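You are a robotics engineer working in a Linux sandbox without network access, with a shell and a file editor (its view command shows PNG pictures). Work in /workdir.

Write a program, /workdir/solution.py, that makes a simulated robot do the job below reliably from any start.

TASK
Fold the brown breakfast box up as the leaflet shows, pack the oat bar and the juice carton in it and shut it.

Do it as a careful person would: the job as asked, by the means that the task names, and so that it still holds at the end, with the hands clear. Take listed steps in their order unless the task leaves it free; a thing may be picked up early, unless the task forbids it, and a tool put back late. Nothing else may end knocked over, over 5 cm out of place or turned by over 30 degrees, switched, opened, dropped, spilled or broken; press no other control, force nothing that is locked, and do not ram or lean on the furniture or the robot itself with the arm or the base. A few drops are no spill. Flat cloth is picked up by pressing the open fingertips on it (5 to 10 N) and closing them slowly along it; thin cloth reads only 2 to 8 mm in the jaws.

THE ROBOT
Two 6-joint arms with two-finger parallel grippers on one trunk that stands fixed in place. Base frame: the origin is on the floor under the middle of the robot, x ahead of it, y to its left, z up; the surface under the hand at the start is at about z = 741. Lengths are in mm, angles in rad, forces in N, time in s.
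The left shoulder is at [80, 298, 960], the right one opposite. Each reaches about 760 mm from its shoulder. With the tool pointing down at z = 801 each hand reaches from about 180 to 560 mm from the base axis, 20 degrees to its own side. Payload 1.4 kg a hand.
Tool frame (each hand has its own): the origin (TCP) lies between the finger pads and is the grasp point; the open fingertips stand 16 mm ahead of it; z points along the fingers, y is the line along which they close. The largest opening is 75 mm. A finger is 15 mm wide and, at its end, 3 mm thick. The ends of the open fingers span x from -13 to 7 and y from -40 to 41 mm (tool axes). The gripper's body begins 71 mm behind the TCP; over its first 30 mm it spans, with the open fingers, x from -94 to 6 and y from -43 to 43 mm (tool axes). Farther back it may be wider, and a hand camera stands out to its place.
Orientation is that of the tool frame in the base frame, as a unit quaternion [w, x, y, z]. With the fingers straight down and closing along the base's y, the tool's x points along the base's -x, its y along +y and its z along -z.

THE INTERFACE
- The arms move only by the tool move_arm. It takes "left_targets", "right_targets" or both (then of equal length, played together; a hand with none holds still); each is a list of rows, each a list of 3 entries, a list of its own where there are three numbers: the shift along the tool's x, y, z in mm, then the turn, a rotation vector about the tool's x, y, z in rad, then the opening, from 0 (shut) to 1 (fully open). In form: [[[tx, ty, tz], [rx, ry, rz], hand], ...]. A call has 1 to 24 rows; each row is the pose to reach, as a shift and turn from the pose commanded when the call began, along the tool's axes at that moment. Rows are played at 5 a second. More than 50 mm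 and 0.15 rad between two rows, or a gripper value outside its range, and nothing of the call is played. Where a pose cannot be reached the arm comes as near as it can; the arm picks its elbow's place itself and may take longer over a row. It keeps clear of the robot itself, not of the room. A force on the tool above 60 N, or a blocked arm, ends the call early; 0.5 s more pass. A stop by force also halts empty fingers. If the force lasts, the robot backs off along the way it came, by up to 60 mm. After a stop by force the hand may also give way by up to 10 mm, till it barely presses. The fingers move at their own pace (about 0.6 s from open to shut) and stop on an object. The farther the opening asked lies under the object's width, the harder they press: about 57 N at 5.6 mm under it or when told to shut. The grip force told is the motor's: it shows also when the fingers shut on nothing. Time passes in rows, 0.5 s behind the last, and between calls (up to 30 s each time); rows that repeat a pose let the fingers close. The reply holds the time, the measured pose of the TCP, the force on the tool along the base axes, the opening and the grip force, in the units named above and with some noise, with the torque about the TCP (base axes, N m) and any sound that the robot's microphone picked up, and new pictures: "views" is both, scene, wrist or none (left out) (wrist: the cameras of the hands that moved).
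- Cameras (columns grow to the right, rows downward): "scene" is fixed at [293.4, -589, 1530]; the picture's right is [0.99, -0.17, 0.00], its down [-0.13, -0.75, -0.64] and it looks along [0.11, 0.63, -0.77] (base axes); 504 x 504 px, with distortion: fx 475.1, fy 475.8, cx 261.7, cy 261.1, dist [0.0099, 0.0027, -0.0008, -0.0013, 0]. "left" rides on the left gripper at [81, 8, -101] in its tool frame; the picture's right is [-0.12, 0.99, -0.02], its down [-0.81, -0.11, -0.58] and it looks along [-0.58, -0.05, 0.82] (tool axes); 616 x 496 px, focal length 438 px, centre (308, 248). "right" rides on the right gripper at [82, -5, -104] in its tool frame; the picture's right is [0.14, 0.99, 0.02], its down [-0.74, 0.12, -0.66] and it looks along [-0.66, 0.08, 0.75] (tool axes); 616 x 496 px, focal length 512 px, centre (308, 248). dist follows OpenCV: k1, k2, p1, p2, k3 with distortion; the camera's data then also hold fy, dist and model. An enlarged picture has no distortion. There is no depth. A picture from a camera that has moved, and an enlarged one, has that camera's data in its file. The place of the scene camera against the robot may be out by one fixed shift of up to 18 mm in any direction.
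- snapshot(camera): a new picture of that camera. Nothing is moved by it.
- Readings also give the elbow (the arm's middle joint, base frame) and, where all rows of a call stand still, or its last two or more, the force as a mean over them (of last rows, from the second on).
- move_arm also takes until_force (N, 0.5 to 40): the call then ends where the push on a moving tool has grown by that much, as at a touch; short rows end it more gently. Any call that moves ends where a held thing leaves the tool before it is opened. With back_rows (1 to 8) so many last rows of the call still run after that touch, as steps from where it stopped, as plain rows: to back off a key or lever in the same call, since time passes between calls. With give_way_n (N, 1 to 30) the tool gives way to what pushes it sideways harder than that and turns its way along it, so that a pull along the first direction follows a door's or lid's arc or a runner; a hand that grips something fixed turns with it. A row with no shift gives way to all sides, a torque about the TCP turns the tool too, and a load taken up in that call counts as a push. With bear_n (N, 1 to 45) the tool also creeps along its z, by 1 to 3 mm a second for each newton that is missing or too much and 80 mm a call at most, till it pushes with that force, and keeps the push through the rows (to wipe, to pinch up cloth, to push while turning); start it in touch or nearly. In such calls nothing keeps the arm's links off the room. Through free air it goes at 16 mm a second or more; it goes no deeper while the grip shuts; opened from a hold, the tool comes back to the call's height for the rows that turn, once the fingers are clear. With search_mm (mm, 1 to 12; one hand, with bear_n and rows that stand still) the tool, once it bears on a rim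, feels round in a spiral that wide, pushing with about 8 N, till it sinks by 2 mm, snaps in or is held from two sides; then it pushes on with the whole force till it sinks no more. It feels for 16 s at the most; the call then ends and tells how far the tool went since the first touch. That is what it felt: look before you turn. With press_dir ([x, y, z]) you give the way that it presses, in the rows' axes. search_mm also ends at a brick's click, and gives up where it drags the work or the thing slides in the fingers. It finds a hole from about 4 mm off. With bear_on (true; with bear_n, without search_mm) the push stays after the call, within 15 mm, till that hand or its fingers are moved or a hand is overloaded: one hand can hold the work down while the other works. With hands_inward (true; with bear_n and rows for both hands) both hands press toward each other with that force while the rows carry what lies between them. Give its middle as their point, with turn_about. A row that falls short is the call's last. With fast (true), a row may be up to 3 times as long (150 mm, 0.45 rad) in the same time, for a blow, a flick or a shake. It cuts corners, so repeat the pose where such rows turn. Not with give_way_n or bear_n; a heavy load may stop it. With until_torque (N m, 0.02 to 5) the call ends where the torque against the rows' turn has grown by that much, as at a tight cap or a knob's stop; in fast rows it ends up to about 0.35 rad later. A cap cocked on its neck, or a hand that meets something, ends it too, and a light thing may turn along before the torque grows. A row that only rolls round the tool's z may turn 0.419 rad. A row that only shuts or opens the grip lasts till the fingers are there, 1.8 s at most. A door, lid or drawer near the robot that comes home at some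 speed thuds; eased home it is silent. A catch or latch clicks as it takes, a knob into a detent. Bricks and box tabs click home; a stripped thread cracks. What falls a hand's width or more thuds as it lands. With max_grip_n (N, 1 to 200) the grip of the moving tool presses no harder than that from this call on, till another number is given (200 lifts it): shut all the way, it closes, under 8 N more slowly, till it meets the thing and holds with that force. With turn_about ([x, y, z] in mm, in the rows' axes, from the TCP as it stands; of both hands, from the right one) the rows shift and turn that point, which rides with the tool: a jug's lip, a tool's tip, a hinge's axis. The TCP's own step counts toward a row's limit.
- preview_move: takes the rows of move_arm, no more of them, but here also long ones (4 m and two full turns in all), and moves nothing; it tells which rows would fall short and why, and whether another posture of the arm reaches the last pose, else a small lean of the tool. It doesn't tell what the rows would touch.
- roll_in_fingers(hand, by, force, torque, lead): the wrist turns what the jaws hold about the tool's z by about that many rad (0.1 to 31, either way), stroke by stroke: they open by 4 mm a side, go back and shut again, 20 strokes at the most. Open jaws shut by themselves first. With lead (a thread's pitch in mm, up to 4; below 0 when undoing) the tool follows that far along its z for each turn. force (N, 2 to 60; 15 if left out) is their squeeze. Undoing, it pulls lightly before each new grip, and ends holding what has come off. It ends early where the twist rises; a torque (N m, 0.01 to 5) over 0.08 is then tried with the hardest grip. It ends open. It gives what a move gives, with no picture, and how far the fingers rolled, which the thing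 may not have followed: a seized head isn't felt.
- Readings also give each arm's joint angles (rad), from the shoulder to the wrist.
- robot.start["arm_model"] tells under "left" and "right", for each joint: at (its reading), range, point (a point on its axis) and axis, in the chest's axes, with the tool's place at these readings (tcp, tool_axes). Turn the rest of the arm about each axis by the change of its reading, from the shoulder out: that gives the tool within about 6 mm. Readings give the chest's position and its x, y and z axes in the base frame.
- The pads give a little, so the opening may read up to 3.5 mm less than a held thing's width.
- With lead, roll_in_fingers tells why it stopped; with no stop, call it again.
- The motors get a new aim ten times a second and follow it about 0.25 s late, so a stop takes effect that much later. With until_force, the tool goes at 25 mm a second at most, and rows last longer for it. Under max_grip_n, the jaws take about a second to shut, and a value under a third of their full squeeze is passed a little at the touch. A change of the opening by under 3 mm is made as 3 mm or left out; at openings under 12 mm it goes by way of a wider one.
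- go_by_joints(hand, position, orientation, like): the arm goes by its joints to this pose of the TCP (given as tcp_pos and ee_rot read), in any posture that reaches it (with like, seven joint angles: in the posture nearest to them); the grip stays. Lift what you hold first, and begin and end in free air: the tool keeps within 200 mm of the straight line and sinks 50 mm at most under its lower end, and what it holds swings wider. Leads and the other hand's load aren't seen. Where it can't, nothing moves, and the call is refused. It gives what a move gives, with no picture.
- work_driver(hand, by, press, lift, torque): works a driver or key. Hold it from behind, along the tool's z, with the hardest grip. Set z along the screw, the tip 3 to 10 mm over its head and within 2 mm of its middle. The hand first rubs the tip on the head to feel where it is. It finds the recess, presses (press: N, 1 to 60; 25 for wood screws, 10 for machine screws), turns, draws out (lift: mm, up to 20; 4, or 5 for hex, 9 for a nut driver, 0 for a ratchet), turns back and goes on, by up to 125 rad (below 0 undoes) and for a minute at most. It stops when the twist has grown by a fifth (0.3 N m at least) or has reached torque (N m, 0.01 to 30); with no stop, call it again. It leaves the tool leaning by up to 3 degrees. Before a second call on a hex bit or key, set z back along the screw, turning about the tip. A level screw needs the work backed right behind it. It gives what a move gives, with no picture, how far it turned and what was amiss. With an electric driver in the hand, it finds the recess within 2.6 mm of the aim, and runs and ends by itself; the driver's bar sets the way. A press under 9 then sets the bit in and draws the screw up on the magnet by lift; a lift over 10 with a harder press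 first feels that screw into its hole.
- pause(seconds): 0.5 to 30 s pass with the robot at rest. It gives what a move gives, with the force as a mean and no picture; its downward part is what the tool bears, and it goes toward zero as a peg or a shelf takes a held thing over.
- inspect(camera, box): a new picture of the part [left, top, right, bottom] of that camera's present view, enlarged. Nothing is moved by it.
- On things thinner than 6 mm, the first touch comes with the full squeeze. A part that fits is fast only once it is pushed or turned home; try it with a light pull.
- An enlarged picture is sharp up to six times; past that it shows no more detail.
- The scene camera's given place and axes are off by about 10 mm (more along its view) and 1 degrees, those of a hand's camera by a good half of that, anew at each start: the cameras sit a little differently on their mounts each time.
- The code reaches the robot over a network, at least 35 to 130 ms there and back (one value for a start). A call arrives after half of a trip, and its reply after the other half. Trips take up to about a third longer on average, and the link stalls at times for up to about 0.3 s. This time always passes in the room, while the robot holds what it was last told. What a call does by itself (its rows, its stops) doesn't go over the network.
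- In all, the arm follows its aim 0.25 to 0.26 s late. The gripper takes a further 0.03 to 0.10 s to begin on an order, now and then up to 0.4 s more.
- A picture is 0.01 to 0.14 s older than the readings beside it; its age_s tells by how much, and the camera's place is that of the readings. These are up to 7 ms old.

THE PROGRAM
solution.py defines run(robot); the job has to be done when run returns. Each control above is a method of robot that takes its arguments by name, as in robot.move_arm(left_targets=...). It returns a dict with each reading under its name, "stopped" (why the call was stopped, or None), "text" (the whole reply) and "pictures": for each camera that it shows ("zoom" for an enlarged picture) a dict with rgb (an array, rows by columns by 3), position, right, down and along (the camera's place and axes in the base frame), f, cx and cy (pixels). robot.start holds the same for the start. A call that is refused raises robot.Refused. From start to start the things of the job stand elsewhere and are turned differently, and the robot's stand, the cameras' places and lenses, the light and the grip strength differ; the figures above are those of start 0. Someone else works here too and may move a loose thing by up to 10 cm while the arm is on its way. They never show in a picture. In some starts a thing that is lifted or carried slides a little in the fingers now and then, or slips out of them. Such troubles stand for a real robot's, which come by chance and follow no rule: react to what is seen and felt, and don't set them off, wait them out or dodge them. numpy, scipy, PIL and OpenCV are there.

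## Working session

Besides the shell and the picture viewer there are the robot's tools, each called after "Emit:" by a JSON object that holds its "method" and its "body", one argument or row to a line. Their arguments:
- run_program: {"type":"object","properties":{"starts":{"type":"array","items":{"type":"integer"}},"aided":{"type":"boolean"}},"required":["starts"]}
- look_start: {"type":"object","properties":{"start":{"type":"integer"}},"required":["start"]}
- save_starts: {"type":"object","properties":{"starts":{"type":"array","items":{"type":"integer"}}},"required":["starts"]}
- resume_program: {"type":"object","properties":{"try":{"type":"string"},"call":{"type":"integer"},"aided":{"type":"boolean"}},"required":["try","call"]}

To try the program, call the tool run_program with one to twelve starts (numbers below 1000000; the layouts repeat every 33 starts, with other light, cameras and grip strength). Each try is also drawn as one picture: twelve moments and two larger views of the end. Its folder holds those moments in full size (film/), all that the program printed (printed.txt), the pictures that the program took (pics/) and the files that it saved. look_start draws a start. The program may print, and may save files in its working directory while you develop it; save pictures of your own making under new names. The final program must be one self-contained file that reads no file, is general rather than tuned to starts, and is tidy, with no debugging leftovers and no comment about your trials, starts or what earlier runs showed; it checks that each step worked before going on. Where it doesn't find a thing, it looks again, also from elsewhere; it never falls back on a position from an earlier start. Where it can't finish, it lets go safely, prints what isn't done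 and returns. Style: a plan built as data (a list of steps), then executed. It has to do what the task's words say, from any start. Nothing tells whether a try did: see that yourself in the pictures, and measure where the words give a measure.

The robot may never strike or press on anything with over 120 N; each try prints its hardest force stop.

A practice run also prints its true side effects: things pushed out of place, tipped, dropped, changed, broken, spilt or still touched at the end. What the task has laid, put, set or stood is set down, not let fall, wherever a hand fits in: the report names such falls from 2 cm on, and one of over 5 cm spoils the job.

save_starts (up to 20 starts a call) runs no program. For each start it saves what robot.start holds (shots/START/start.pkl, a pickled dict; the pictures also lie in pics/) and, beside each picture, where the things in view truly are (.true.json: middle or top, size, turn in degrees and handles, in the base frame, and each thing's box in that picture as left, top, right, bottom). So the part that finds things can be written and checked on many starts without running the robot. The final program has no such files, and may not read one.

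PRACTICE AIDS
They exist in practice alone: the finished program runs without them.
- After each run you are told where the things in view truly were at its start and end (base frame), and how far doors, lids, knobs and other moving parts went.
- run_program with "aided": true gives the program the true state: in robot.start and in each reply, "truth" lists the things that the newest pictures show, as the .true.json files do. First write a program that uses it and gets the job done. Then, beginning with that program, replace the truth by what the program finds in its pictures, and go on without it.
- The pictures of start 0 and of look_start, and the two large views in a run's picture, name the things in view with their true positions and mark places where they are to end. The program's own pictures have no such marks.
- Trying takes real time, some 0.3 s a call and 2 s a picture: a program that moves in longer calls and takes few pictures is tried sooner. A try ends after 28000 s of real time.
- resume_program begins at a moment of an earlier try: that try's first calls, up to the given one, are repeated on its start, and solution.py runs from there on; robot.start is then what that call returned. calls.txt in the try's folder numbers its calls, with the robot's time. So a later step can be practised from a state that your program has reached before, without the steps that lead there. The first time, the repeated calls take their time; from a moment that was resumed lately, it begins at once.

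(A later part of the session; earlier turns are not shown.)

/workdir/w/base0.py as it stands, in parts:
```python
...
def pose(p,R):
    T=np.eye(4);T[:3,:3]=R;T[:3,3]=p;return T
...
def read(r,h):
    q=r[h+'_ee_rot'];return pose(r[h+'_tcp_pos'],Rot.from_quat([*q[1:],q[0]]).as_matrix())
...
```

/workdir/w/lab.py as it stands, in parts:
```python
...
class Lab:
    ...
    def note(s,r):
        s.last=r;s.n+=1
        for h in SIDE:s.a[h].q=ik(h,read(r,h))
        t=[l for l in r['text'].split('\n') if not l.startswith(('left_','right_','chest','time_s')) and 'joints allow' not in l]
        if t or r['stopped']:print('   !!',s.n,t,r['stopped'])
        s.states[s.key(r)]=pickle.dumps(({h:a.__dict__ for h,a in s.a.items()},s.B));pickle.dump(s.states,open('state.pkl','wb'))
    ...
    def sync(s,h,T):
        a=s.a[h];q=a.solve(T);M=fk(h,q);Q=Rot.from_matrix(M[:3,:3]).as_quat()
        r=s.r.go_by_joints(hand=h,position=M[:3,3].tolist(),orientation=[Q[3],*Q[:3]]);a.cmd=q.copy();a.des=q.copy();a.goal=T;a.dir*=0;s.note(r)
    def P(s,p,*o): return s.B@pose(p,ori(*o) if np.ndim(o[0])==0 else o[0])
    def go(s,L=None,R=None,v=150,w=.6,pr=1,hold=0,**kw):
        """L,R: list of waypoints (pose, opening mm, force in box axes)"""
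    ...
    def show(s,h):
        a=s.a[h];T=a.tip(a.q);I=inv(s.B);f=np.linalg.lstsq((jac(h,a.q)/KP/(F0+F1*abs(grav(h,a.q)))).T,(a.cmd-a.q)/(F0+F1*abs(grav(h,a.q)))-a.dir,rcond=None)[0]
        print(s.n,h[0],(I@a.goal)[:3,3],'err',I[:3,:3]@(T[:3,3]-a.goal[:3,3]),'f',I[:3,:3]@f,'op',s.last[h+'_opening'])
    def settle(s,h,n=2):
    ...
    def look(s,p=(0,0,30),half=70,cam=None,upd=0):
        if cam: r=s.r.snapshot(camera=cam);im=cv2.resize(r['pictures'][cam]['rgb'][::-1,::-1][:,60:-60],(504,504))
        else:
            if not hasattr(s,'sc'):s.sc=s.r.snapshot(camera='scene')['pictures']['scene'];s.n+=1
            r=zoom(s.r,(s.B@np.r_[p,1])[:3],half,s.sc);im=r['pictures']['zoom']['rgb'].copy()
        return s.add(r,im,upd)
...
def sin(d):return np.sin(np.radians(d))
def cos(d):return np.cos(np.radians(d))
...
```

```bash
cd /workdir; cat w/vis0.py; cat w/t6.py; cat w/cat.py
```

```text
import cv2
from scipy.optimize import least_squares
from scipy.ndimage import map_coordinates
HALF=[(0,-124.3),(5.5,-125.8),(9.4,-130),(10.8,-135.3),(105,-135.3),(105,-133.2),(142,-130.6),(167,-117.5),(167,-73.8),(163,-70),(105,-70),(105,-66.8),(113,-67.8),(177.4,-67.8),(177.4,-63.6),(250.3,-60.6),(250.3,-48.6),(253.3,-46),(253.3,-24),(250.3,-21.7),(250.3,21.7),(253.3,24),(253.3,46),(250.3,48.6),(250.3,60.6),(177.4,63.6),(177.4,67.8),(113,67.8),(105,66.8),(105,70),(163,70),(167,73.8),(167,117.5),(142,130.6),(105,133.2),(105,135.8),(97,135.8),(97,138.6),(107,139.8),(116.5,144.2),(125,150.5),(137,163.3),(148.5,179),(156.8,194),(156.8,237.3),(97.5,259),(97.5,265.3),(92.3,265.3),(92.3,306),(90.8,314),(86,322),(78.5,326.7),(69.5,328.4)]
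OUT=np.array(HALF+[(-x,y) for x,y in HALF[::-1]][:-1])
SLOTS=[np.array([(99.2,21),(103.8,21),(103.8,49),(99.2,49)])*(a,b) for a in(1,-1) for b in(1,-1)]
def field():
    m=np.zeros((2800,2800),'uint8')
    f=lambda P:np.round((P+(350,250))*4*16).astype('int32')
    cv2.fillPoly(m,[f(OUT)],1,shift=4);cv2.fillPoly(m,[f(s) for s in SLOTS],0,shift=4)
    return cv2.GaussianBlur((cv2.distanceTransform(1-m,2,0)-cv2.distanceTransform(m,2,0))/4,(0,0),1)
SDF=field()
def cam(p): return pose(p['position'],Rot.from_matrix(np.array([p['right'],p['down'],p['along']]).T).as_matrix())
def edges(p):
    im=cv2.GaussianBlur(p['rgb'].astype('f'),(0,0),.8)
    b=(im[...,0]-im[...,2]);thr=np.median(b[b>25])*.5
    card=(b>thr)&(im[...,0]>im[...,1])
    dark=cv2.morphologyEx(((im.max(-1)<100)&~card).astype('uint8'),cv2.MORPH_OPEN,np.ones((9,9)))
    dark=cv2.dilate(dark,np.ones((21,21)))
    c=card.astype('int8');pts=[]
    for ax in(0,1):
        v,u=np.nonzero(np.diff(c,axis=ax));ok=dark[v,u]==0;pts.append(np.c_[u+.5*ax,v+.5*(1-ax)][ok])
    return np.vstack(pts)
def fitcam(p,B):
    e=edges(p);C=np.linalg.inv(B)@cam(p);d=np.c_[(e+.5-(p['cx'],p['cy']))/p['f'],np.ones(len(e))]
    def res(x):
        T=C@pose(x[3:],rv(x[:3]/200));D=d@T[:3,:3].T;t=(3-T[2,3])/np.minimum(D[:,2],-.05);P=T[:2,3]+D[:,:2]*t[:,None]
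        return map_coordinates(SDF,((P+(350,250))*4).T[::-1],order=1,mode='nearest')/t*p['f']
    x=np.zeros(6)
    for sc,w in((20,3),(8,1),(3,.1),(1,.01)):
        def f(x):
            r=res(x);return np.r_[r/np.sqrt(1+(r/sc)**2),w*x[3:],w*.2*x[:3]]
        x=least_squares(f,x,diff_step=None,method='trf',x_scale=1,jac=lambda x:np.array([(f(x+.05*k)-f(x-.05*k))/.1 for k in np.eye(6)]).T,max_nfev=30).x
    r=res(x);return B@C@pose(x[3:],rv(x[:3]/200)),np.mean(abs(r)<1.5),len(r)
def samples(P,step,closed=True):
    pts=[];tan=[]
    for a,b in zip(P,np.roll(P,-1,0)) if closed else [P]:
        a=np.array(a,float);b=np.array(b,float);L=np.linalg.norm(b-a)
        if L<4:continue
        n=max(1,int(L/step))
        for t in (np.arange(n)+.5)/n: pts.append(a+(b-a)*t);tan.append((b-a)/L)
    return np.array(pts),np.array(tan)
E=[samples(OUT,3)]
for s_ in SLOTS:
    if cv2.contourArea(s_.astype('f'),True)>0:s_=s_[::-1]
    E.append(samples(s_,2))
EP=np.vstack([e[0] for e in E]);ET=np.vstack([e[1] for e in E])
CR=[((-90,y),(90,y)) for y in(-66.5,66.5,135.8,265.3)]+[((s*x,a),(s*x,b)) for s in(1,-1) for x,a,b in((108.3,-15,15),(105,75,128),(105,-128,-75),(96.8,145,255))]
C=[samples(c,6,False) for c in CR];CP=np.vstack([e[0] for e in C]);CT=np.vstack([e[1] for e in C])
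def proj(p,T,P):
    Q=(P-T[:3,3])@T[:3,:3];z=np.maximum(Q[:,2:],1);return Q[:,:2]/z*p['f']+(p['cx']-.5,p['cy']-.5)
def refine(p,T,B):
    im=cv2.GaussianBlur(p['rgb'].astype('f'),(0,0),.6);b=im[...,0]-im[...,2];g=cv2.GaussianBlur(im[...,0],(0,0),2.5)
    dark=cv2.dilate(cv2.morphologyEx(((im.max(-1)<100)&(b<15)).astype('uint8'),cv2.MORPH_OPEN,np.ones((13,13))),np.ones((25,25)))
    T=np.linalg.inv(B)@T;P=np.c_[np.vstack([EP,CP]),np.full(len(EP)+len(CP),3.)];Tn=np.c_[np.vstack([ET,CT]),np.zeros(len(P))];isE=np.arange(len(P))<len(EP)
    for rad in(12,6,3,3):
        uv=proj(p,T,P);t=proj(p,T,P+Tn)-uv;t/=np.linalg.norm(t,axis=1)[:,None]+1e-9;n=np.c_[-t[:,1],t[:,0]]
        o=np.arange(-rad-2,rad+2.01,.5);S=uv[:,None]+n[:,None]*o[None,:,None]
        ok=(S.min(1)>1).all(1)&(S.max(1)<(614,494)).all(1)
        ok&=map_coordinates(dark,[S[...,1],S[...,0]],order=0).max(1)==0
        pr=sum(map_coordinates(b,[S[...,1]+k*t[:,1:],S[...,0]+k*t[:,:1]],order=1) for k in(-1,0,1))/3
        pg=map_coordinates(g,[S[...,1],S[...,0]],order=3)
        sc=np.where(isE[:,None],pr[:,:-4]-pr[:,4:],-pg[:,2:-2]);k=sc.argmax(1);ok&=(k>0)&(k<sc.shape[1]-1);k=k.clip(1,sc.shape[1]-2);i=np.arange(len(k))
        ok&=~isE|(sc[i,k]>12)
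        d=o[2:-2][k]+.25*(sc[i,k-1]-sc[i,k+1])/(sc[i,k-1]-2*sc[i,k]+sc[i,k+1]-1e-6);tgt=uv+n*d[:,None];w=np.where(isE,1,.4)
        f=lambda x:(((proj(p,T@pose(x[3:],rv(x[:3]/200)),P)-tgt)*n).sum(1)*w)[ok]
        r=least_squares(f,np.zeros(6),loss='cauchy',f_scale=rad/6);T=T@pose(r.x[3:],rv(r.x[:3]/200))
    return B@T,np.median(abs(r.fun)),ok.sum(),np.linalg.cholesky(r.jac.T@r.jac).T
__name__='x'
exec(open('/workdir/w/t5.py').read())
s,log,n=pickle.load(open('/workdir/runs/005_start6/log.pkl','rb'))
from scipy.optimize import least_squares
for h,rng in (('left',range(2,35)),('right',range(61,112))):
    def data(x):
        E=[];S=[];G=[]
        for i in rng:
            X=pose(x[:3],rv(x[3:]/1e3));c=X@log[i][0][h];cp=X@log[i-1][0][h];q=ik(h,c)
            if q is None:E.append(np.zeros(6));S.append(np.zeros(6));G.append(np.zeros(6));continue
            dq=q-ik(h,mix(cp,c,.8));dq2=q-ik(h,mix(cp,c,.98))
            E.append(ik(h,read(log[i][1],h))-q);S.append(np.sign(dq)*(abs(dq)>.05)*(dq*dq2>0)*(q[2]>.7));G.append(grav(h,q))
        return np.array(E)*1e3,np.array(S),np.array(G)
    def res(x,pr=0):
        E,S,G=data(x);out=[]
        for j in range(6):
            ok=S0[:,j]!=0;A=np.c_[-S0[:,j],-S0[:,j]*abs(G[:,j]),G[:,j]][ok];k=np.linalg.lstsq(A,E[ok,j],rcond=1e-4)[0];r=A@k-E[ok,j];out.append(r)
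            if pr:print(h,j,ok.sum(),k,r.std().round(1),G[:,j].min().round(1),G[:,j].max().round(1))
        return np.concatenate(out)
    X=[read(log[i][1],h)@np.linalg.inv(log[i][0][h]) for i in rng];x=np.mean([np.r_[T[:3,3],logR(T[:3,:3])*1e3] for T in X],0)
    S0=data(x)[1];r=least_squares(res,x,diff_step=1e-3,loss='soft_l1');print(r.x);res(r.x,1)
for h in SIDE:
  D=[o for o in O if o[0]==h];Q=np.array([ik(h,o[1]) for o in D]);G=np.array([grav(h,q) for q in Q])
  ft=dict(off=Q*0+1,grav=G,dq=np.clip(np.array([o[5] for o in D])/.01,-1,1)*(abs(G)<.3),sg=np.tanh(G/.2),lin=Q-Q.mean(0))
  for names,base in((['off','dq','grav'],1),(['off','dq','grav','sg'],1),(['off','dq','grav','sg','lin'],1)):
    def errs(x):
        out=[]
        for i,o in enumerate(D):
            c=np.array([60,300*SIDE[h],900]);R=rv(x[:3]/1e3)
            T=pose(c-R@c+x[3:6],R)@fk(h,Q[i]+sum(x[12+6*k:18+6*k]*ft[n][i] for k,n in enumerate(names))/1e3)@np.linalg.inv(o[1])@o[2]@pose(x[9:12],rv(x[6:9]/1e3))
            E=np.linalg.inv(o[3])@T;out.append(np.r_[logR(E[:3,:3])*200,(E@[0,0,150,1])[:3]-[0,0,150]])
        return np.array(out)
    sg=np.array([30 if base else .01]*6+[10]*6+[60]*6+[10]*6*(len(names)-1));x=sg*0;w=np.ones((len(D),1))
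    for it in range(3):
        e=errs(x);J=np.stack([(errs(x+k)-e)*w for k in np.eye(len(x))],-1)
        x=x-np.linalg.lstsq(np.vstack([J.reshape(-1,len(x)),np.diag(1/sg)]),np.r_[(e*w).ravel(),x/sg],rcond=None)[0]
        w=(abs(errs(x)).max(1)<4)[:,None]
    print(h,names,w.sum(),np.sqrt(((errs(x)*w)**2).mean(0)));print('      ',x.round(1).reshape(-1,6).tolist())
import sys,numpy as np
from PIL import Image, ImageDraw
import os
cols=int(sys.argv[1]); fs=sys.argv[2:]
sc=float(os.environ.get('S',1))
ims=[Image.open(f).convert('RGB') for f in fs]
ims=[i.resize((int(i.width*sc),int(i.height*sc)),Image.LANCZOS) if sc!=1 else i for i in ims]
w=max(i.width for i in ims);h=max(i.height for i in ims)
rows=(len(ims)+cols-1)//cols
M=Image.new('RGB',(w*cols,h*rows))
for k,i in enumerate(ims):
    ImageDraw.Draw(i).text((2,2),os.path.basename(fs[k])[:-4],fill=(255,255,0))
    M.paste(i,((k%cols)*w,(k//cols)*h))
M.save('/workdir/w/m.png')
```

View /workdir/start0/pics/000_scene.png

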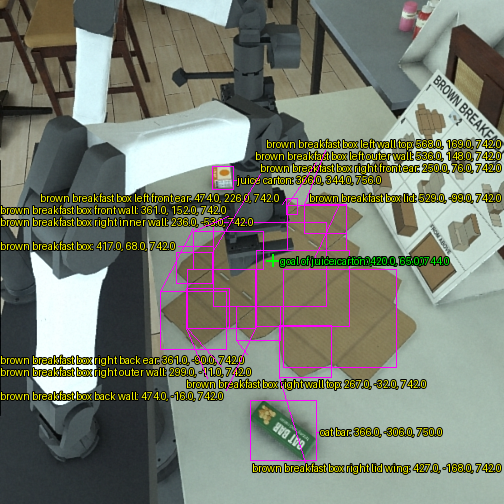

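View /workdir/w/blank.png

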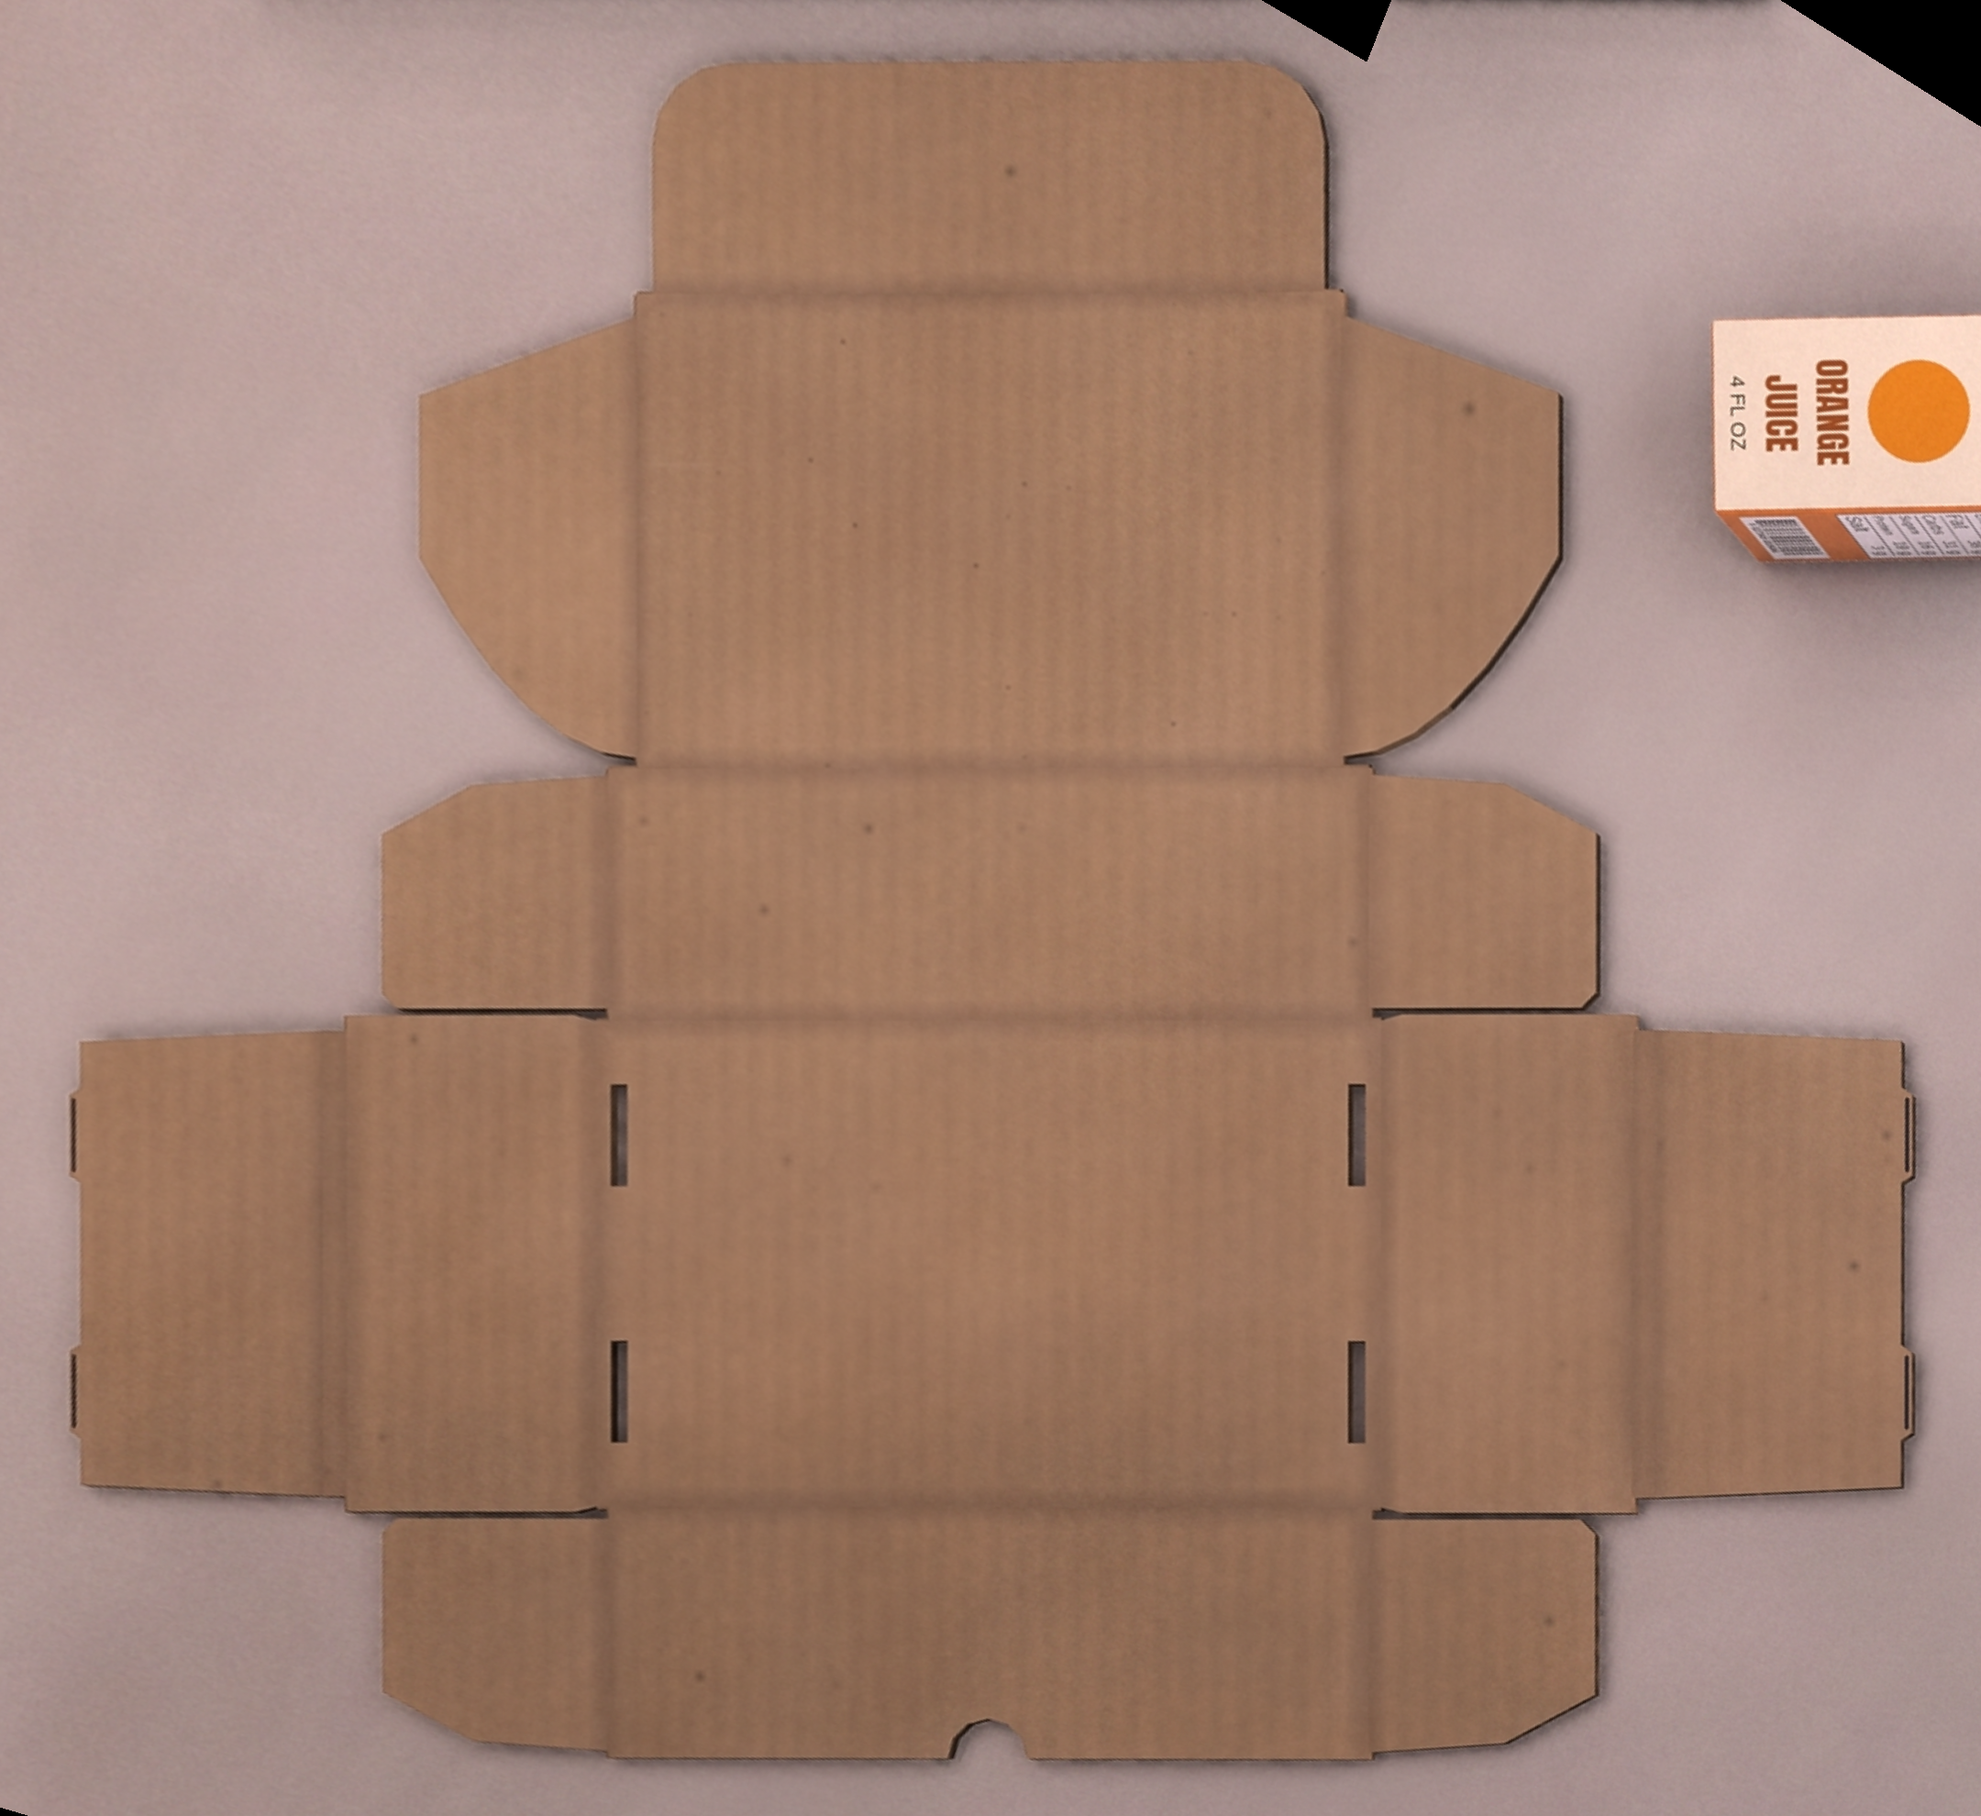

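View /workdir/w/m.png

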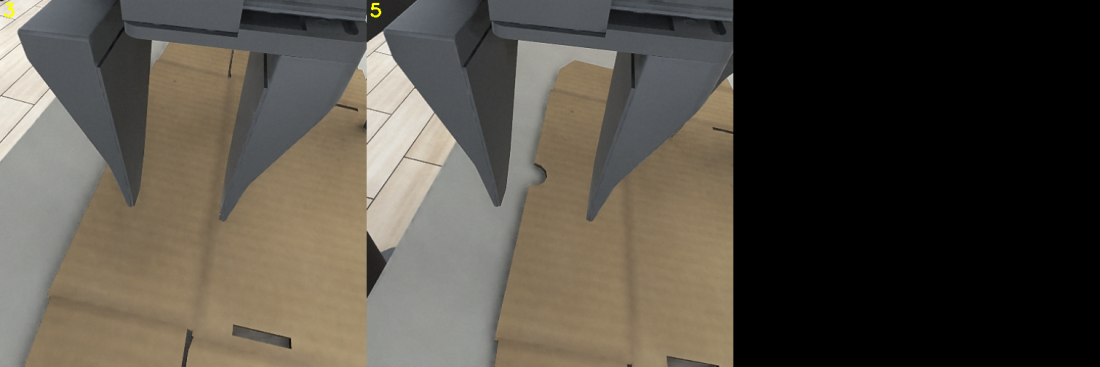

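```bash
cd /workdir; ls runs/013_start6 runs/009_start6 runs/009_start6/*/ | head -80; cat runs/009_start6/calls.txt; cat runs/009_start6/printed.txt; cat runs/012_start6/printed.txt; cat runs/013_start6/printed.txt; cat shots/6/pics/*scene*.true.json | head -c 3000; ls pics | head
```

```text
runs/009_start6:
calls.txt
film
film.png
pics
printed.txt
solution.py
state.pkl

runs/009_start6/film/:
00_0s.png
01_5s.png
02_5s.png
03_10s.png
04_18s.png
05_23s.png
06_23s.png
07_30s.png
08_38s.png
09_43s.png
10_43s.png
11_47s.png

runs/009_start6/pics/:
000_left.json
000_left.png
000_right.json
000_right.png
000_scene.json
000_scene.png
011_right.json
011_right.png
012_zoom.json
012_zoom.png
014_zoom.json
014_zoom.png
016_zoom.json
016_zoom.png
022_zoom.json
022_zoom.png
025_zoom.json
025_zoom.png
027_zoom.json
027_zoom.png
033_zoom.json
033_zoom.png
035_zoom.json
035_zoom.png
037_zoom.json
037_zoom.png
043_zoom.json
043_zoom.png
046_zoom.json
046_zoom.png
048_zoom.json
048_zoom.png

runs/013_start6:
calls.txt
film
film.png
pics
printed.txt
solution.py
state.pkl
1 1.1 s go_by_joints
2 2.4 s go_by_joints
3 5.0 s move_arm
4 6.6 s move_arm
5 8.2 s move_arm
6 10.0 s move_arm
7 11.4 s move_arm
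8 12.4 s move_arm
9 12.5 s snapshot
10 12.6 s inspect
11 13.7 s move_arm
12 13.7 s inspect
13 14.8 s move_arm
14 14.9 s inspect
15 18.2 s move_arm
16 19.8 s move_arm
17 21.2 s move_arm
18 22.2 s move_arm
19 22.3 s inspect
20 23.4 s move_arm
21 23.4 s inspect
22 24.5 s move_arm
23 24.6 s inspect
24 27.9 s move_arm
25 29.5 s move_arm
26 30.9 s move_arm
27 31.9 s move_arm
28 32.0 s inspect
29 33.2 s move_arm
30 33.2 s inspect
31 34.3 s move_arm
32 34.4 s inspect
33 37.8 s move_arm
34 39.4 s move_arm
35 40.8 s move_arm
36 41.8 s move_arm
37 41.9 s inspect
38 42.8 s move_arm
39 42.9 s inspect
40 43.9 s move_arm
41 44.0 s inspect
42 47.3 s move_arm
5 l [-70.  10.   0.] err [-4.2 -5.   0.3] f [  0.2   0.1 -17.8] op 74.8
lean 12
7 r [  60.  -118.4    3.2] err [ 2.3 -1.9  1.6] f [-0.4  0.9 -2.2] op 40.0
8 r [  60.  -116.4    4.2] err [4.2 2.2 1.3] f [-0.4  4.7 -3.7] op 40.5
       box [0.2 0.1 0. ] -86.0 t0
11 r [  60.  -115.3    9.2] err [ 3.8  2.5 -1.6] f [-0.1  4.5 -0.2] op 40.5
       box [0.2 0.1 0. ] -86.0 t0
13 r [  60.  -114.4   16.2] err [ 3.6  1.9 -2.9] f [ 0.   4.5 -0.3] op 40.5
       box [0.2 0.1 0. ] -86.0 t0 fw=5
lean 6
17 r [  60.  -118.1    1.1] err [ 4.9 -4.   1. ] f [-0.5  0.5 -0.1] op 40.0
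18 r [  60.  -116.1    2.1] err [6.7 2.7 1. ] f [-0.6  4.2 -2. ] op 40.2
       box [0.2 0.1 0. ] -86.0 t0
20 r [  60.  -114.9    7.1] err [ 6.4  2.9 -0.7] f [-0.5  3.9  2. ] op 40.5
       box [0.2 0.1 0. ] -86.0 t0 fw=1
22 r [  60.  -114.    14.1] err [ 6.3  2.3 -3.1] f [-0.2  3.8  2.6] op 40.5
       box [0.2 0.1 0. ] -86.0 t0 fw=5
lean 0
26 r [  60. -118.   -1.] err [ 1.9 -3.1  3.7] f [-0.1  0.7 -1.7] op 40.0
27 r [  60. -116.    0.] err [ 3.9 -2.1  3.2] f [-0.2  5.1 -4.9] op 39.4
       box [0.2 0.1 0. ] -86.0 t0
29 r [  60.  -114.8    5. ] err [-5.1 19.9  4. ] f [-0.6  1.4  1.8] op 40.0
       box [0.2 0.1 0. ] -86.0 t0
31 r [  60.  -113.9   12. ] err [-9.9 23.3  3.6] f [0.1 1.1 1.6] op 40.0
       box [0.2 0.1 0. ] -86.0 t0
lean -6
35 r [  60.  -118.1   -3.1] err [ 2.  -4.   7.7] f [-0.1  0.9 -3.1] op 40.0
36 r [  60.  -116.1   -2.1] err [ 3.5 -3.4  7.1] f [-0.2  5.5 -7.2] op 39.4
       box [0.2 0.1 0. ] -86.0 t0
   !! 38 ['right hand out of reach, approached as far as the arm can: row 1 (row 1: the arm would meet the other arm; short by 17.0 mm and 0.035 rad)'] None
38 r [  60.  -114.9    2.9] err [ 2.9 -3.9  3. ] f [-0.2  5.5 -1.4] op 39.4
       box [0.2 0.1 0. ] -86.0 t0
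   !! 40 ['right hand out of reach, approached as far as the arm can: row 1 (row 1: the arm would meet the other arm; short by 4.0 mm and 0.0 rad)'] None
40 r [  60.  -114.     9.9] err [ 2.9 -4.6 -3.9] f [0.  5.5 1.8] op 39.4
       box [0.2 0.1 0. ] -86.0 t0
resumed (np.float64(0.9000000000000963), '/workdir/runs/009_start6/state.pkl')
1 r [  62.  -116.4    4.2] err [2.5 4.7 2.6] f [-0.5 10.1 -5.8] op 40.8
2 r [  62.  -113.9   16. ] err [ 5.8  7.9 -2.4] f [-0.6  7.3  3.4] op 40.8
       box [0.4 3.1 0. ] -85.0 t0 fw=5
5 r [  62.  -112.6   21.8] err [ 5.5  6.9 -3.4] f [-0.4  6.1  2.5] op 40.5
       box [0.5 4.1 0. ] -85.0 t0 fw=8
7 r [  62.  -110.8   27.4] err [ 5.8  6.1 -5.1] f [-0.2  5.5  2.6] op 40.5
       box [0.5 4.1 0. ] -85.0 t0 fw=12
9 r [  62.  -105.8   38.2] err [-9.6 33.4 12.5] f [-0.2  0.3  1.6] op 40.0
       box [0.5 4.1 0. ] -85.0 t0
11 r [ 62.  -99.   47.9] err [-9.6 31.1 10.2] f [ 0.3 -0.2  1. ] op 40.0
       box [0.5 4.1 0. ] -85.0 t0
13 r [ 62.  -90.6  56.2] err [-6.9 26.2  8.4] f [ 0.3 -0.1  0.5] op 40.0
       box [0.5 4.1 0. ] -85.0 t0
resumed (np.float64(0.9000000000000963), '/workdir/runs/009_start6/state.pkl')
1 l [-70.  10.   0.] err [ -4.2 -11.   -5.4] f [ -0.5  -4.8 -25. ] op 74.8
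1 r [  62.  -114.1    1.7] err [2.3 3.4 0.2] f [-0.3 10.5 -7.3] op 40.8
2 r [ 62.  -93.2  49.8] err [  4.2  14.7 -15.1] f [-0.4  4.4  3. ] op 39.4
       box [1.4 3.  0. ] -85.0 t0
4 r [  62.  -130.1   51.7] err [-2.3  8.8 -2.1] f [ 0.6 -2.2  2.5] op 40.0
       box [1.4 3.  0. ] -85.0 t0
{"time_s": 0.0, "things": [{"name": "brown breakfast box", "centre": [405.0, 51.0, 734.0], "size": [216.0, 133.0, 3.0], "yaw": -86.0, "tilt": 0, "foot_top_z": [732.0, 735.0], "box": [202, 163, 297, 260]}, {"name": "oat bar", "centre": [398.0, 422.0, 742.0], "size": [113.0, 39.0, 18.0], "yaw": -111.0, "tilt": 0, "foot_top_z": [732.0, 751.0], "box": [189, 83, 209, 110]}, {"name": "brown breakfast box inside", "top": [409.0, 51.0, 735.0], "size": [172.0, 106.0], "yaw": -86.0}, {"name": "juice carton", "centre": [639.0, -189.0, 748.0], "size": [52.0, 88.0, 30.0], "yaw": -176.0, "tilt": 0, "foot_top_z": [732.0, 763.0], "box": [372, 244, 420, 295]}, {"name": "brown breakfast box left front ear", "centre": [297.0, 179.0, 734.0], "handles": [[299.0, 204.0, 734.0]], "moves": "turns", "axis": [1.0, 0.06, 0.0], "pivot": [296.0, 149.0, 734.0], "now": -0.0, "shut_open": [90.0, 0.0], "box": [170, 162, 202, 191]}, {"name": "brown breakfast box left outer wall", "centre": [396.0, 194.0, 734.0], "moves": "turns", "axis": [1.0, 0.06, 0.0], "pivot": [398.0, 159.0, 734.0], "now": 0.0, "shut_open": [90.0, 0.0], "box": [192, 142, 257, 181]}, {"name": "brown breakfast box left wall top", "centre": [393.0, 231.0, 734.0], "moves": "turns", "axis": [1.0, 0.06, 0.0], "pivot": [393.0, 228.0, 734.0], "now": 0.0, "shut_open": [90.0, 0.0], "box": [192, 140, 245, 158]}, {"name": "brown breakfast box left inner wall", "centre": [391.0, 269.0, 734.0], "handles": [[389.0, 295.0, 734.0]], "moves": "turns", "axis": [1.0, 0.06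, 0.0], "pivot": [393.0, 235.0, 734.0], "now": 0.0, "shut_open": [90.0, 0.0], "box": [185, 121, 244, 156]}, {"name": "brown breakfast box front wall", "centre": [304.0, 45.0, 734.0], "moves": "turns", "axis": [-0.06, 1.0, 0.0], "pivot": [338.0, 47.0, 734.0], "now": 0.0, "shut_open": [90.0, 0.0], "box": [174, 182, 236, 269]}, {"name": "brown breakfast box left back ear", "centre": [496.0, 192.0, 734.0], "handles": [[490.0, 216.0, 734.0]], "moves": "turns", "axis": [1.0, 0.06, 0.0], "pivot": [500.0, 162.0, 734.0], "now": 0.0, "shut_open": [90.0, 0.0], "box": [250, 139, 285, 164]}, {"name": "brown breakfast box back wall", "centre": [506.0, 57.0, 734.0], "moves": "turns", "axis": [0.06, -1.0, 0.0], "pivot": [471.0, 55.0, 734.0], "now": -0.0, "shut_open": [90.0, 0.0], "box": [258, 155, 326, 238]}, {"name": "brown breakfast box right inner wall", "centre": [418.0, -167.0, 734.0], "handles": [[420.0, -193.0, 734.0]], "moves": "turns", "axis": [-1.0, -0.06, 0.0], "pivot": [416.0, -133.0, 734.0], "now": 0.0, "shut_open": [90.0, 0.0], "box": [253, 269, 324, 317]}, {"name": "brown breakfast box right front ear", "centre": [314.0, -90.0, 734.0], "handles": [[319.0, -114.0, 734.0]], "moves": "turns", "axis": [-1.0, -0.06, 0.0], "pivot": [310.0, -60.0, 734.0], "now": -0.0, "shut_open": [90.0, 0.0], "box": [208, 259, 246, 293]}, {"name": "brown breakfast box right outer wall", "centre": [414.0, -92.0, 734.0], "moves": "turns", "axis": [-1.0, -0.06, 0.0], "pivot": [411.0, -57.
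```

```bash
cd /workdir; cat runs/009_start6/solution.py; cat > solution.py <<'E'
exec(open('/workdir/w/lab.py').read())
def run(robot):
    b=Lab(robot);P=b.P;op=40
    F=lambda p,*o:P(p,*o)@pose([0,-op/2,0],np.eye(3))
    print((inv(b.B)@F([0,0,0],-90,0,0))[:3,3])
    F=lambda p,*o:P(p,*o)@pose([0,op/2,0],np.eye(3))
    print((inv(b.B)@F([0,0,0],-90,0,0))[:3,3])
    b.sync('left',P([-30,0,60],270,180,10));o=(-90,0,10)
    b.sync('right',F([254,0,50],*o))
    b.go(L=[(P([-30,0,6],270,180,10),75),(P([-30,0,3],270,180,10),75,[0,0,-22])])
    def lift(x,y,hx,push,As,v):
        b.go(R=[(F([x+4,y,25],*o),op),F([x+4,y,5],*o)],pr=0);b.settle('right')
        b.go(R=[(F([x+4,y,0],*o),op,[0,0,-1]),(F([x,y,0],*o),op,[-push,0,-3])],v=30)
        L=x-hx
        b.go(R=[(F([hx+L*cos(A),y,L*sin(A)],*o),op,[-push*cos(A),0,-push*sin(A)+1]) for A in As],v=v);b.look(cam='right')
        b.go(R=F([x+20,y,L*sin(As[-1])+15],*o),pr=0);b.look(cam='right')
    lift(250,0,181,5,(8,16),50)
    lift(250,0,181,5,(10,25,40),100)
    lift(250,0,181,5,(10,25,40,55,70),100)
    b.go(L=[P([-30,0,25],270,180,10),P([-30,-95,25],270,180,10),P([-30,-95,6],270,180,10),(P([-30,-95,3],270,180,10),75,[0,0,-22])],R=F([230,-95,90],*o))
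    lift(167,-95,105,5,(8,16),50)
    lift(167,-95,105,5,(10,25,40),100)
    lift(167,-95,105,5,(10,25,40,55,70),100)
E
```

```text
exec(open('/workdir/w/lab.py').read())
def run(robot):
    b=Lab(robot);P=b.P;b.B=pose([404.9,51.2,732.5],Rz(-86.3))
    b.sync('left',P([-200,0,120],-130));b.sync('right',P([300,-100,120],-40))
    ol=(180,180,25);op=40
    F=lambda p,*o:P(p,*o)@pose([0,-op/2,0],np.eye(3))
    b.go(L=(P([-70,10,30],*ol),75),R=(F([60,-140,30],0),op),pr=0)
    b.go(L=P([-70,10,3],*ol),v=30,pr=0)
    b.go(L=(P([-70,10,0],*ol),75,[0,0,-20]),v=15)
    for lean in (12,6,0,-6):
        o=(0,-90,lean);print('lean',lean)
        b.go(R=[F([60,-139,30],*o),F([60,-139,9],*o)],v=50,pr=0)
        b.go(R=F([60,-138,-1],*o),v=15)
        b.go(R=(F([60,-136,0],*o),op,[0,5,-3]),v=20)
        wz(b,'right',op/2)
        for z in (5,12):
            b.go(R=(F([60,-67-(68**2-z*z)**.5,z],*o),op,[0,5,0]),v=20)
            wz(b,'right',op/2)
        b.go(R=[F([60,-145,12],*o),F([60,-145,50],0),F([60,-125,50],0),F([60,-125,-2],0),F([60,-125,30],0)],v=80,pr=0)
```

Emit:
{"method": "run_program", "body": {
  "starts": [6],
  "aided": true
}}

```text
start 6: the program ran to its end; ended at 51 s after 52 calls; force stops 0; side effects: togo front is still touched; picture: runs/014_start6/film.png
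truly, at the start (base frame, mm): brown breakfast box middle [405.0, 51.0, 734.0], turned -86.0 degrees; oat bar middle [398.0, 422.0, 742.0], turned -111.0 degrees; brown breakfast box inside top [409.0, 51.0, 735.0], turned -86.0 degrees; juice carton middle [639.0, -189.0, 748.0], turned -176.0 degrees; brown breakfast box left front ear middle [297.0, 179.0, 734.0], turned to -0.0 degrees (shut 90.0, open 0.0); brown breakfast box left outer wall middle [396.0, 194.0, 734.0], turned to 0.0 degrees (shut 90.0, open 0.0); brown breakfast box left wall top middle [393.0, 231.0, 734.0], turned to 0.0 degrees (shut 90.0, open 0.0); brown breakfast box left inner wall middle [391.0, 269.0, 734.0], turned to 0.0 degrees (shut 90.0, open 0.0); brown breakfast box front wall middle [304.0, 45.0, 734.0], turned to 0.0 degrees (shut 90.0, open 0.0); brown breakfast box left back ear middle [496.0, 192.0, 734.0], turned to 0.0 degrees (shut 90.0, open 0.0); brown breakfast box back wall middle [506.0, 57.0, 734.0], turned to -0.0 degrees (shut 90.0, open 0.0); brown breakfast box right inner wall middle [418.0, -167.0, 734.0], turned to 0.0 degrees (shut 90.0, open 0.0); brown breakfast box right front ear middle [314.0, -90.0, 734.0], turned to -0.0 degrees (shut 90.0, open 0.0); brown breakfast box right outer wall middle [414.0, -92.0, 734.0], turned to 0.0 degrees (shut 90.0, open 0.0); brown breakfast box right wall top middle [416.0, -130.0, 734.0], turned to 0.0 degrees (shut 90.0, open 0.0); brown breakfast box left lid wing middle [598.0, 186.0, 734.0], turned to 0.0 degrees (shut 90.0, open 0.0)
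truly, at the end (base frame, mm): brown breakfast box middle [405.0, 51.0, 734.0], turned -86.0 degrees; oat bar middle [398.0, 422.0, 742.0], turned -111.0 degrees; brown breakfast box inside top [409.0, 51.0, 736.0], turned -86.0 degrees; juice carton middle [639.0, -189.0, 748.0], turned -176.0 degrees; brown breakfast box front wall middle [304.0, 45.0, 734.0], turned to -0.0 degrees (shut 90.0, open 0.0); brown breakfast box right front ear middle [313.0, -86.0, 749.0], turned to 29.2 degrees (shut 90.0, open 0.0); brown breakfast box left front ear middle [297.0, 180.0, 734.0], turned to 0.0 degrees (shut 90.0, open 0.0); brown breakfast box right wall top middle [416.0, -129.0, 735.0], turned to 8.2 degrees (shut 90.0, open 0.0); brown breakfast box right inner wall middle [418.0, -165.0, 743.0], turned to 6.0 degrees (shut 90.0, open 0.0); brown breakfast box right outer wall middle [414.0, -92.0, 734.0], turned to -0.0 degrees (shut 90.0, open 0.0); brown breakfast box left outer wall middle [396.0, 194.0, 734.0], turned to 0.0 degrees (shut 90.0, open 0.0); brown breakfast box left wall top middle [393.0, 232.0, 734.0], turned to -0.0 degrees (shut 90.0, open 0.0); brown breakfast box back wall middle [506.0, 58.0, 734.0], turned to -0.0 degrees (shut 90.0, open 0.0); brown breakfast box left inner wall middle [391.0, 269.0, 734.0], turned to -0.0 degrees (shut 90.0, open 0.0); brown breakfast box right back ear middle [513.0, -77.0, 734.0], turned to 0.0 degrees (shut 90.0, open 0.0); brown breakfast box left back ear middle [496.0, 192.0, 734.0], turned to 0.0 degrees (shut 90.0, open 0.0)
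truly, parts that move: brown breakfast box left front ear turns from 90 (shut) to 0 (open) degrees: -0 at the start, -0 to -0 on the way, 0 at the end; brown breakfast box left outer wall turns from 90 (shut) to 0 (open) degrees: 0 at the start, 0 to 0 on the way, 0 at the end; brown breakfast box left wall top turns from 90 (shut) to 0 (open) degrees: 0 at the start, 0 to 0 on the way, -0 at the end; brown breakfast box left inner wall turns from 90 (shut) to 0 (open) degrees: 0 at the start, 0 to 0 on the way, -0 at the end; brown breakfast box front wall turns from 90 (shut) to 0 (open) degrees: 0 at the start, 0 to 0 on the way, -0 at the end; brown breakfast box left back ear turns from 90 (shut) to 0 (open) degrees: 0 at the start, 0 to 0 on the way, 0 at the end; brown breakfast box back wall turns from 90 (shut) to 0 (open) degrees: -0 at the start, -0 to -0 on the way, -0 at the end; brown breakfast box right inner wall turns from 90 (shut) to 0 (open) degrees: 0 at the start, -0.1 to 23.5 on the way, 6 at the end
[20.  0.  0.]
[-20.   0.   0.]
3 l [-30.   0.   3.] err [-9.9 -8.2  1.5] f [  0.2   1.1 -18.3] op 74.5
6 r [234.3   0.    8.5] err [-2.7 12.4 -0.3] f [0.  0.4 0.7] op 40.0
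7 r [230.3   0.    3.5] err [-3.3  9.7  1.4] f [-4.7 -0.9 -2.6] op 40.5
8 r [227.6   0.   22.5] err [-1.9  9.9  0.8] f [-5.1 -1.3 -1.5] op 40.5
       box [0. 0. 0.] -86.0 t0 riw=3 row=3 rwt=4
       box [0. 0. 0.] -86.0 t0
14 r [234.3   0.    8.5] err [ 0.3  3.1 -0.7] f [0.1 0.1 1.1] op 40.0
15 r [230.3   0.    3.5] err [1.7 1.6 0.5] f [-5.5 -0.2 -4.9] op 40.2
16 r [214.2   0.   47.8] err [ 6.8  1.3 -6.8] f [-4.7 -0.7 -0.8] op 40.5
       box [0. 0. 0.] -86.0 t0 riw=8 row=7 rwt=8
       box [0. 0. 0.] -86.0 t0
22 r [234.3   0.    8.5] err [-0.9 -1.1 -2.9] f [-0.5 -0.2 -1.2] op 40.0
23 r [230.3   0.    3.5] err [-3.4 -1.   1.4] f [-5.1  0.1 -4.9] op 40.5
24 r [184.9   0.   68.3] err [16.2 -0.7 -7.3] f [-4.5 -0.6 -2.7] op 40.5
       box [0. 0. 0.] -86.0 t0 riw=24 rwt=29
       box [0. 0. 0.] -86.0 t0 riw=6 rwt=8
28 l [-30. -95.   3.] err [-9.8 -3.3  1.9] f [  0.2   0.9 -19.5] op 74.2
28 r [210.3 -95.   93.5] err [-0.6 -1.4 -2.4] f [ 0.3 -0.1  1. ] op 40.0
31 r [151.3 -95.    8.5] err [-1.4  0.2  0.4] f [-0.1 -0.2 -0.6] op 40.0
32 r [147.3 -95.    3.5] err [ 0.8 -1.2  1.1] f [-5.8 -0.2 -4.9] op 40.5
33 r [144.9 -95.   20.6] err [-2.3 -0.1 -1.3] f [-4.9 -0.5 -2.1] op 40.2
       box [0. 0. 0.] -86.0 t0 rfe=12 riw=6 rwt=8
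       box [0. 0. 0.] -86.0 t0 riw=6 rwt=8
39 r [151.3 -95.    8.5] err [-0.6  2.1  0.2] f [ 0.3 -0.   1.7] op 40.0
40 r [147.3 -95.    3.5] err [0.8 2.  0.9] f [-5.3 -0.1 -4.4] op 40.5
41 r [132.8 -95.   43.3] err [ 1.7  2.3 -3.3] f [-3.6 -0.6 -0.7] op 40.2
       box [0. 0. 0.] -86.0 t0 rfe=33 riw=6 rwt=8
       box [0. 0. 0.] -86.0 t0 rfe=11 riw=6 rwt=8
47 r [151.3 -95.    8.5] err [ 0.7  1.1 -0.2] f [-0.5 -0.2 -0.4] op 40.0
48 r [147.3 -95.    3.5] err [2.  1.4 0.6] f [-5.4 -0.1 -3.6] op 40.5
49 r [106.5 -95.   61.7] err [ 4.2 -0.8 -9. ] f [-1.1 -0.7  0.9] op 40.2
       box [0. 0. 0.] -86.0 t0 rfe=64 riw=6 rwt=8
       box [0. 0. 0.] -86.0 t0 rfe=29 riw=6 rwt=8
```

View /workdir/w/m.png

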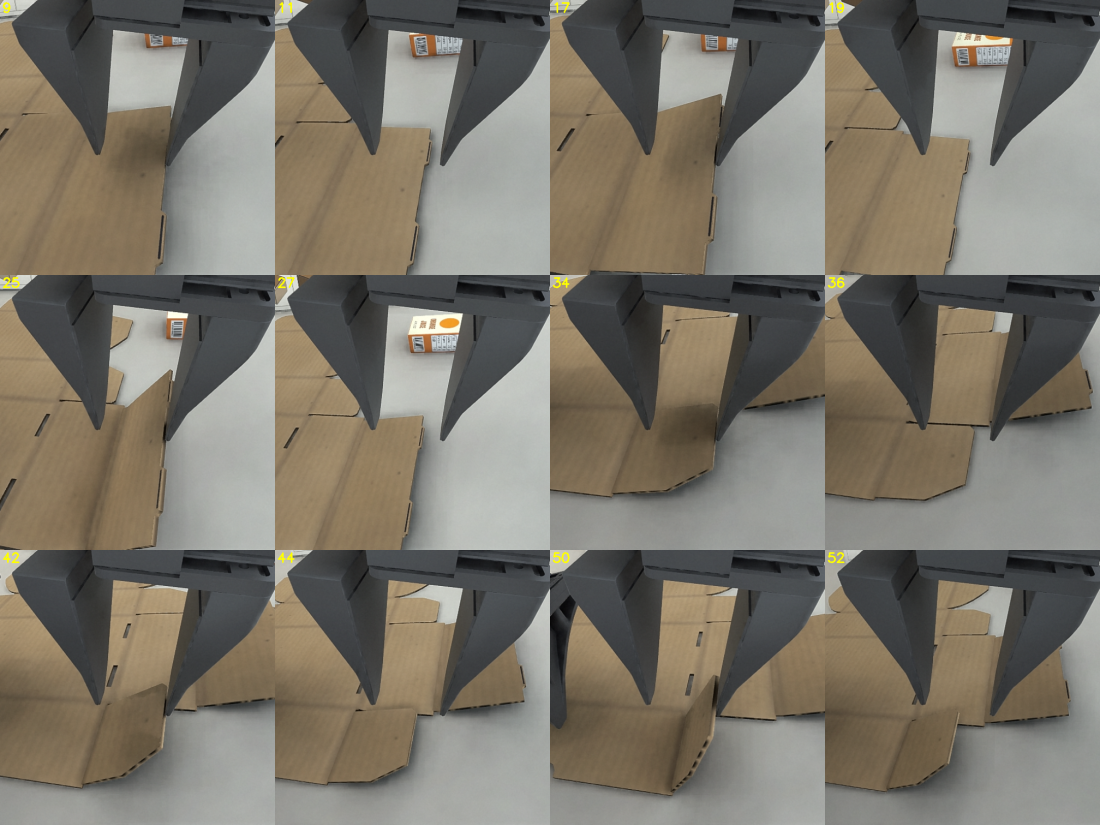

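```bash
cd /workdir; cat > solution.py <<'E'
exec(open('/workdir/w/lab.py').read())
def run(robot):
    b=Lab(robot);P=b.P;o=(-90,0,12);y=-95
    b.go(L=[P([-30,-95,25],270,180,10),P([-80,-95,25],270,180,15),P([-80,-95,6],270,180,15),(P([-80,-95,3],270,180,15),75,[0,0,-18])],R=(P([190,y,80],*o),0),pr=0)
    def pt(A,r=45):return [105+r*cos(A)+4*sin(A),y,1.5+r*sin(A)-2*cos(A)]
    b.go(R=[P([185,y,15],*o)],pr=0)
    for A,wait in ((90,0),(90,0),(90,20),(110,0),(130,0),(150,0),(165,0),(180,0),(180,20)):
        b.go(R=[P(pt(a),*o) for a in np.linspace(50,A,5)],pr=0)
        if A==180:b.go(R=(None,0,[0,0,-8]),pr=0)
        if wait:b.note(robot.pause(seconds=wait))
        b.show('right')
        b.look(cam='right')
        b.go(R=[P(pt(a),*o) for a in np.linspace(A,50,5)]+[P([165,y,20],*o)],pr=0);b.look(cam='right')
    b.note(robot.pause(seconds=30));b.look(cam='right')
E
```

```text
(no output)
```

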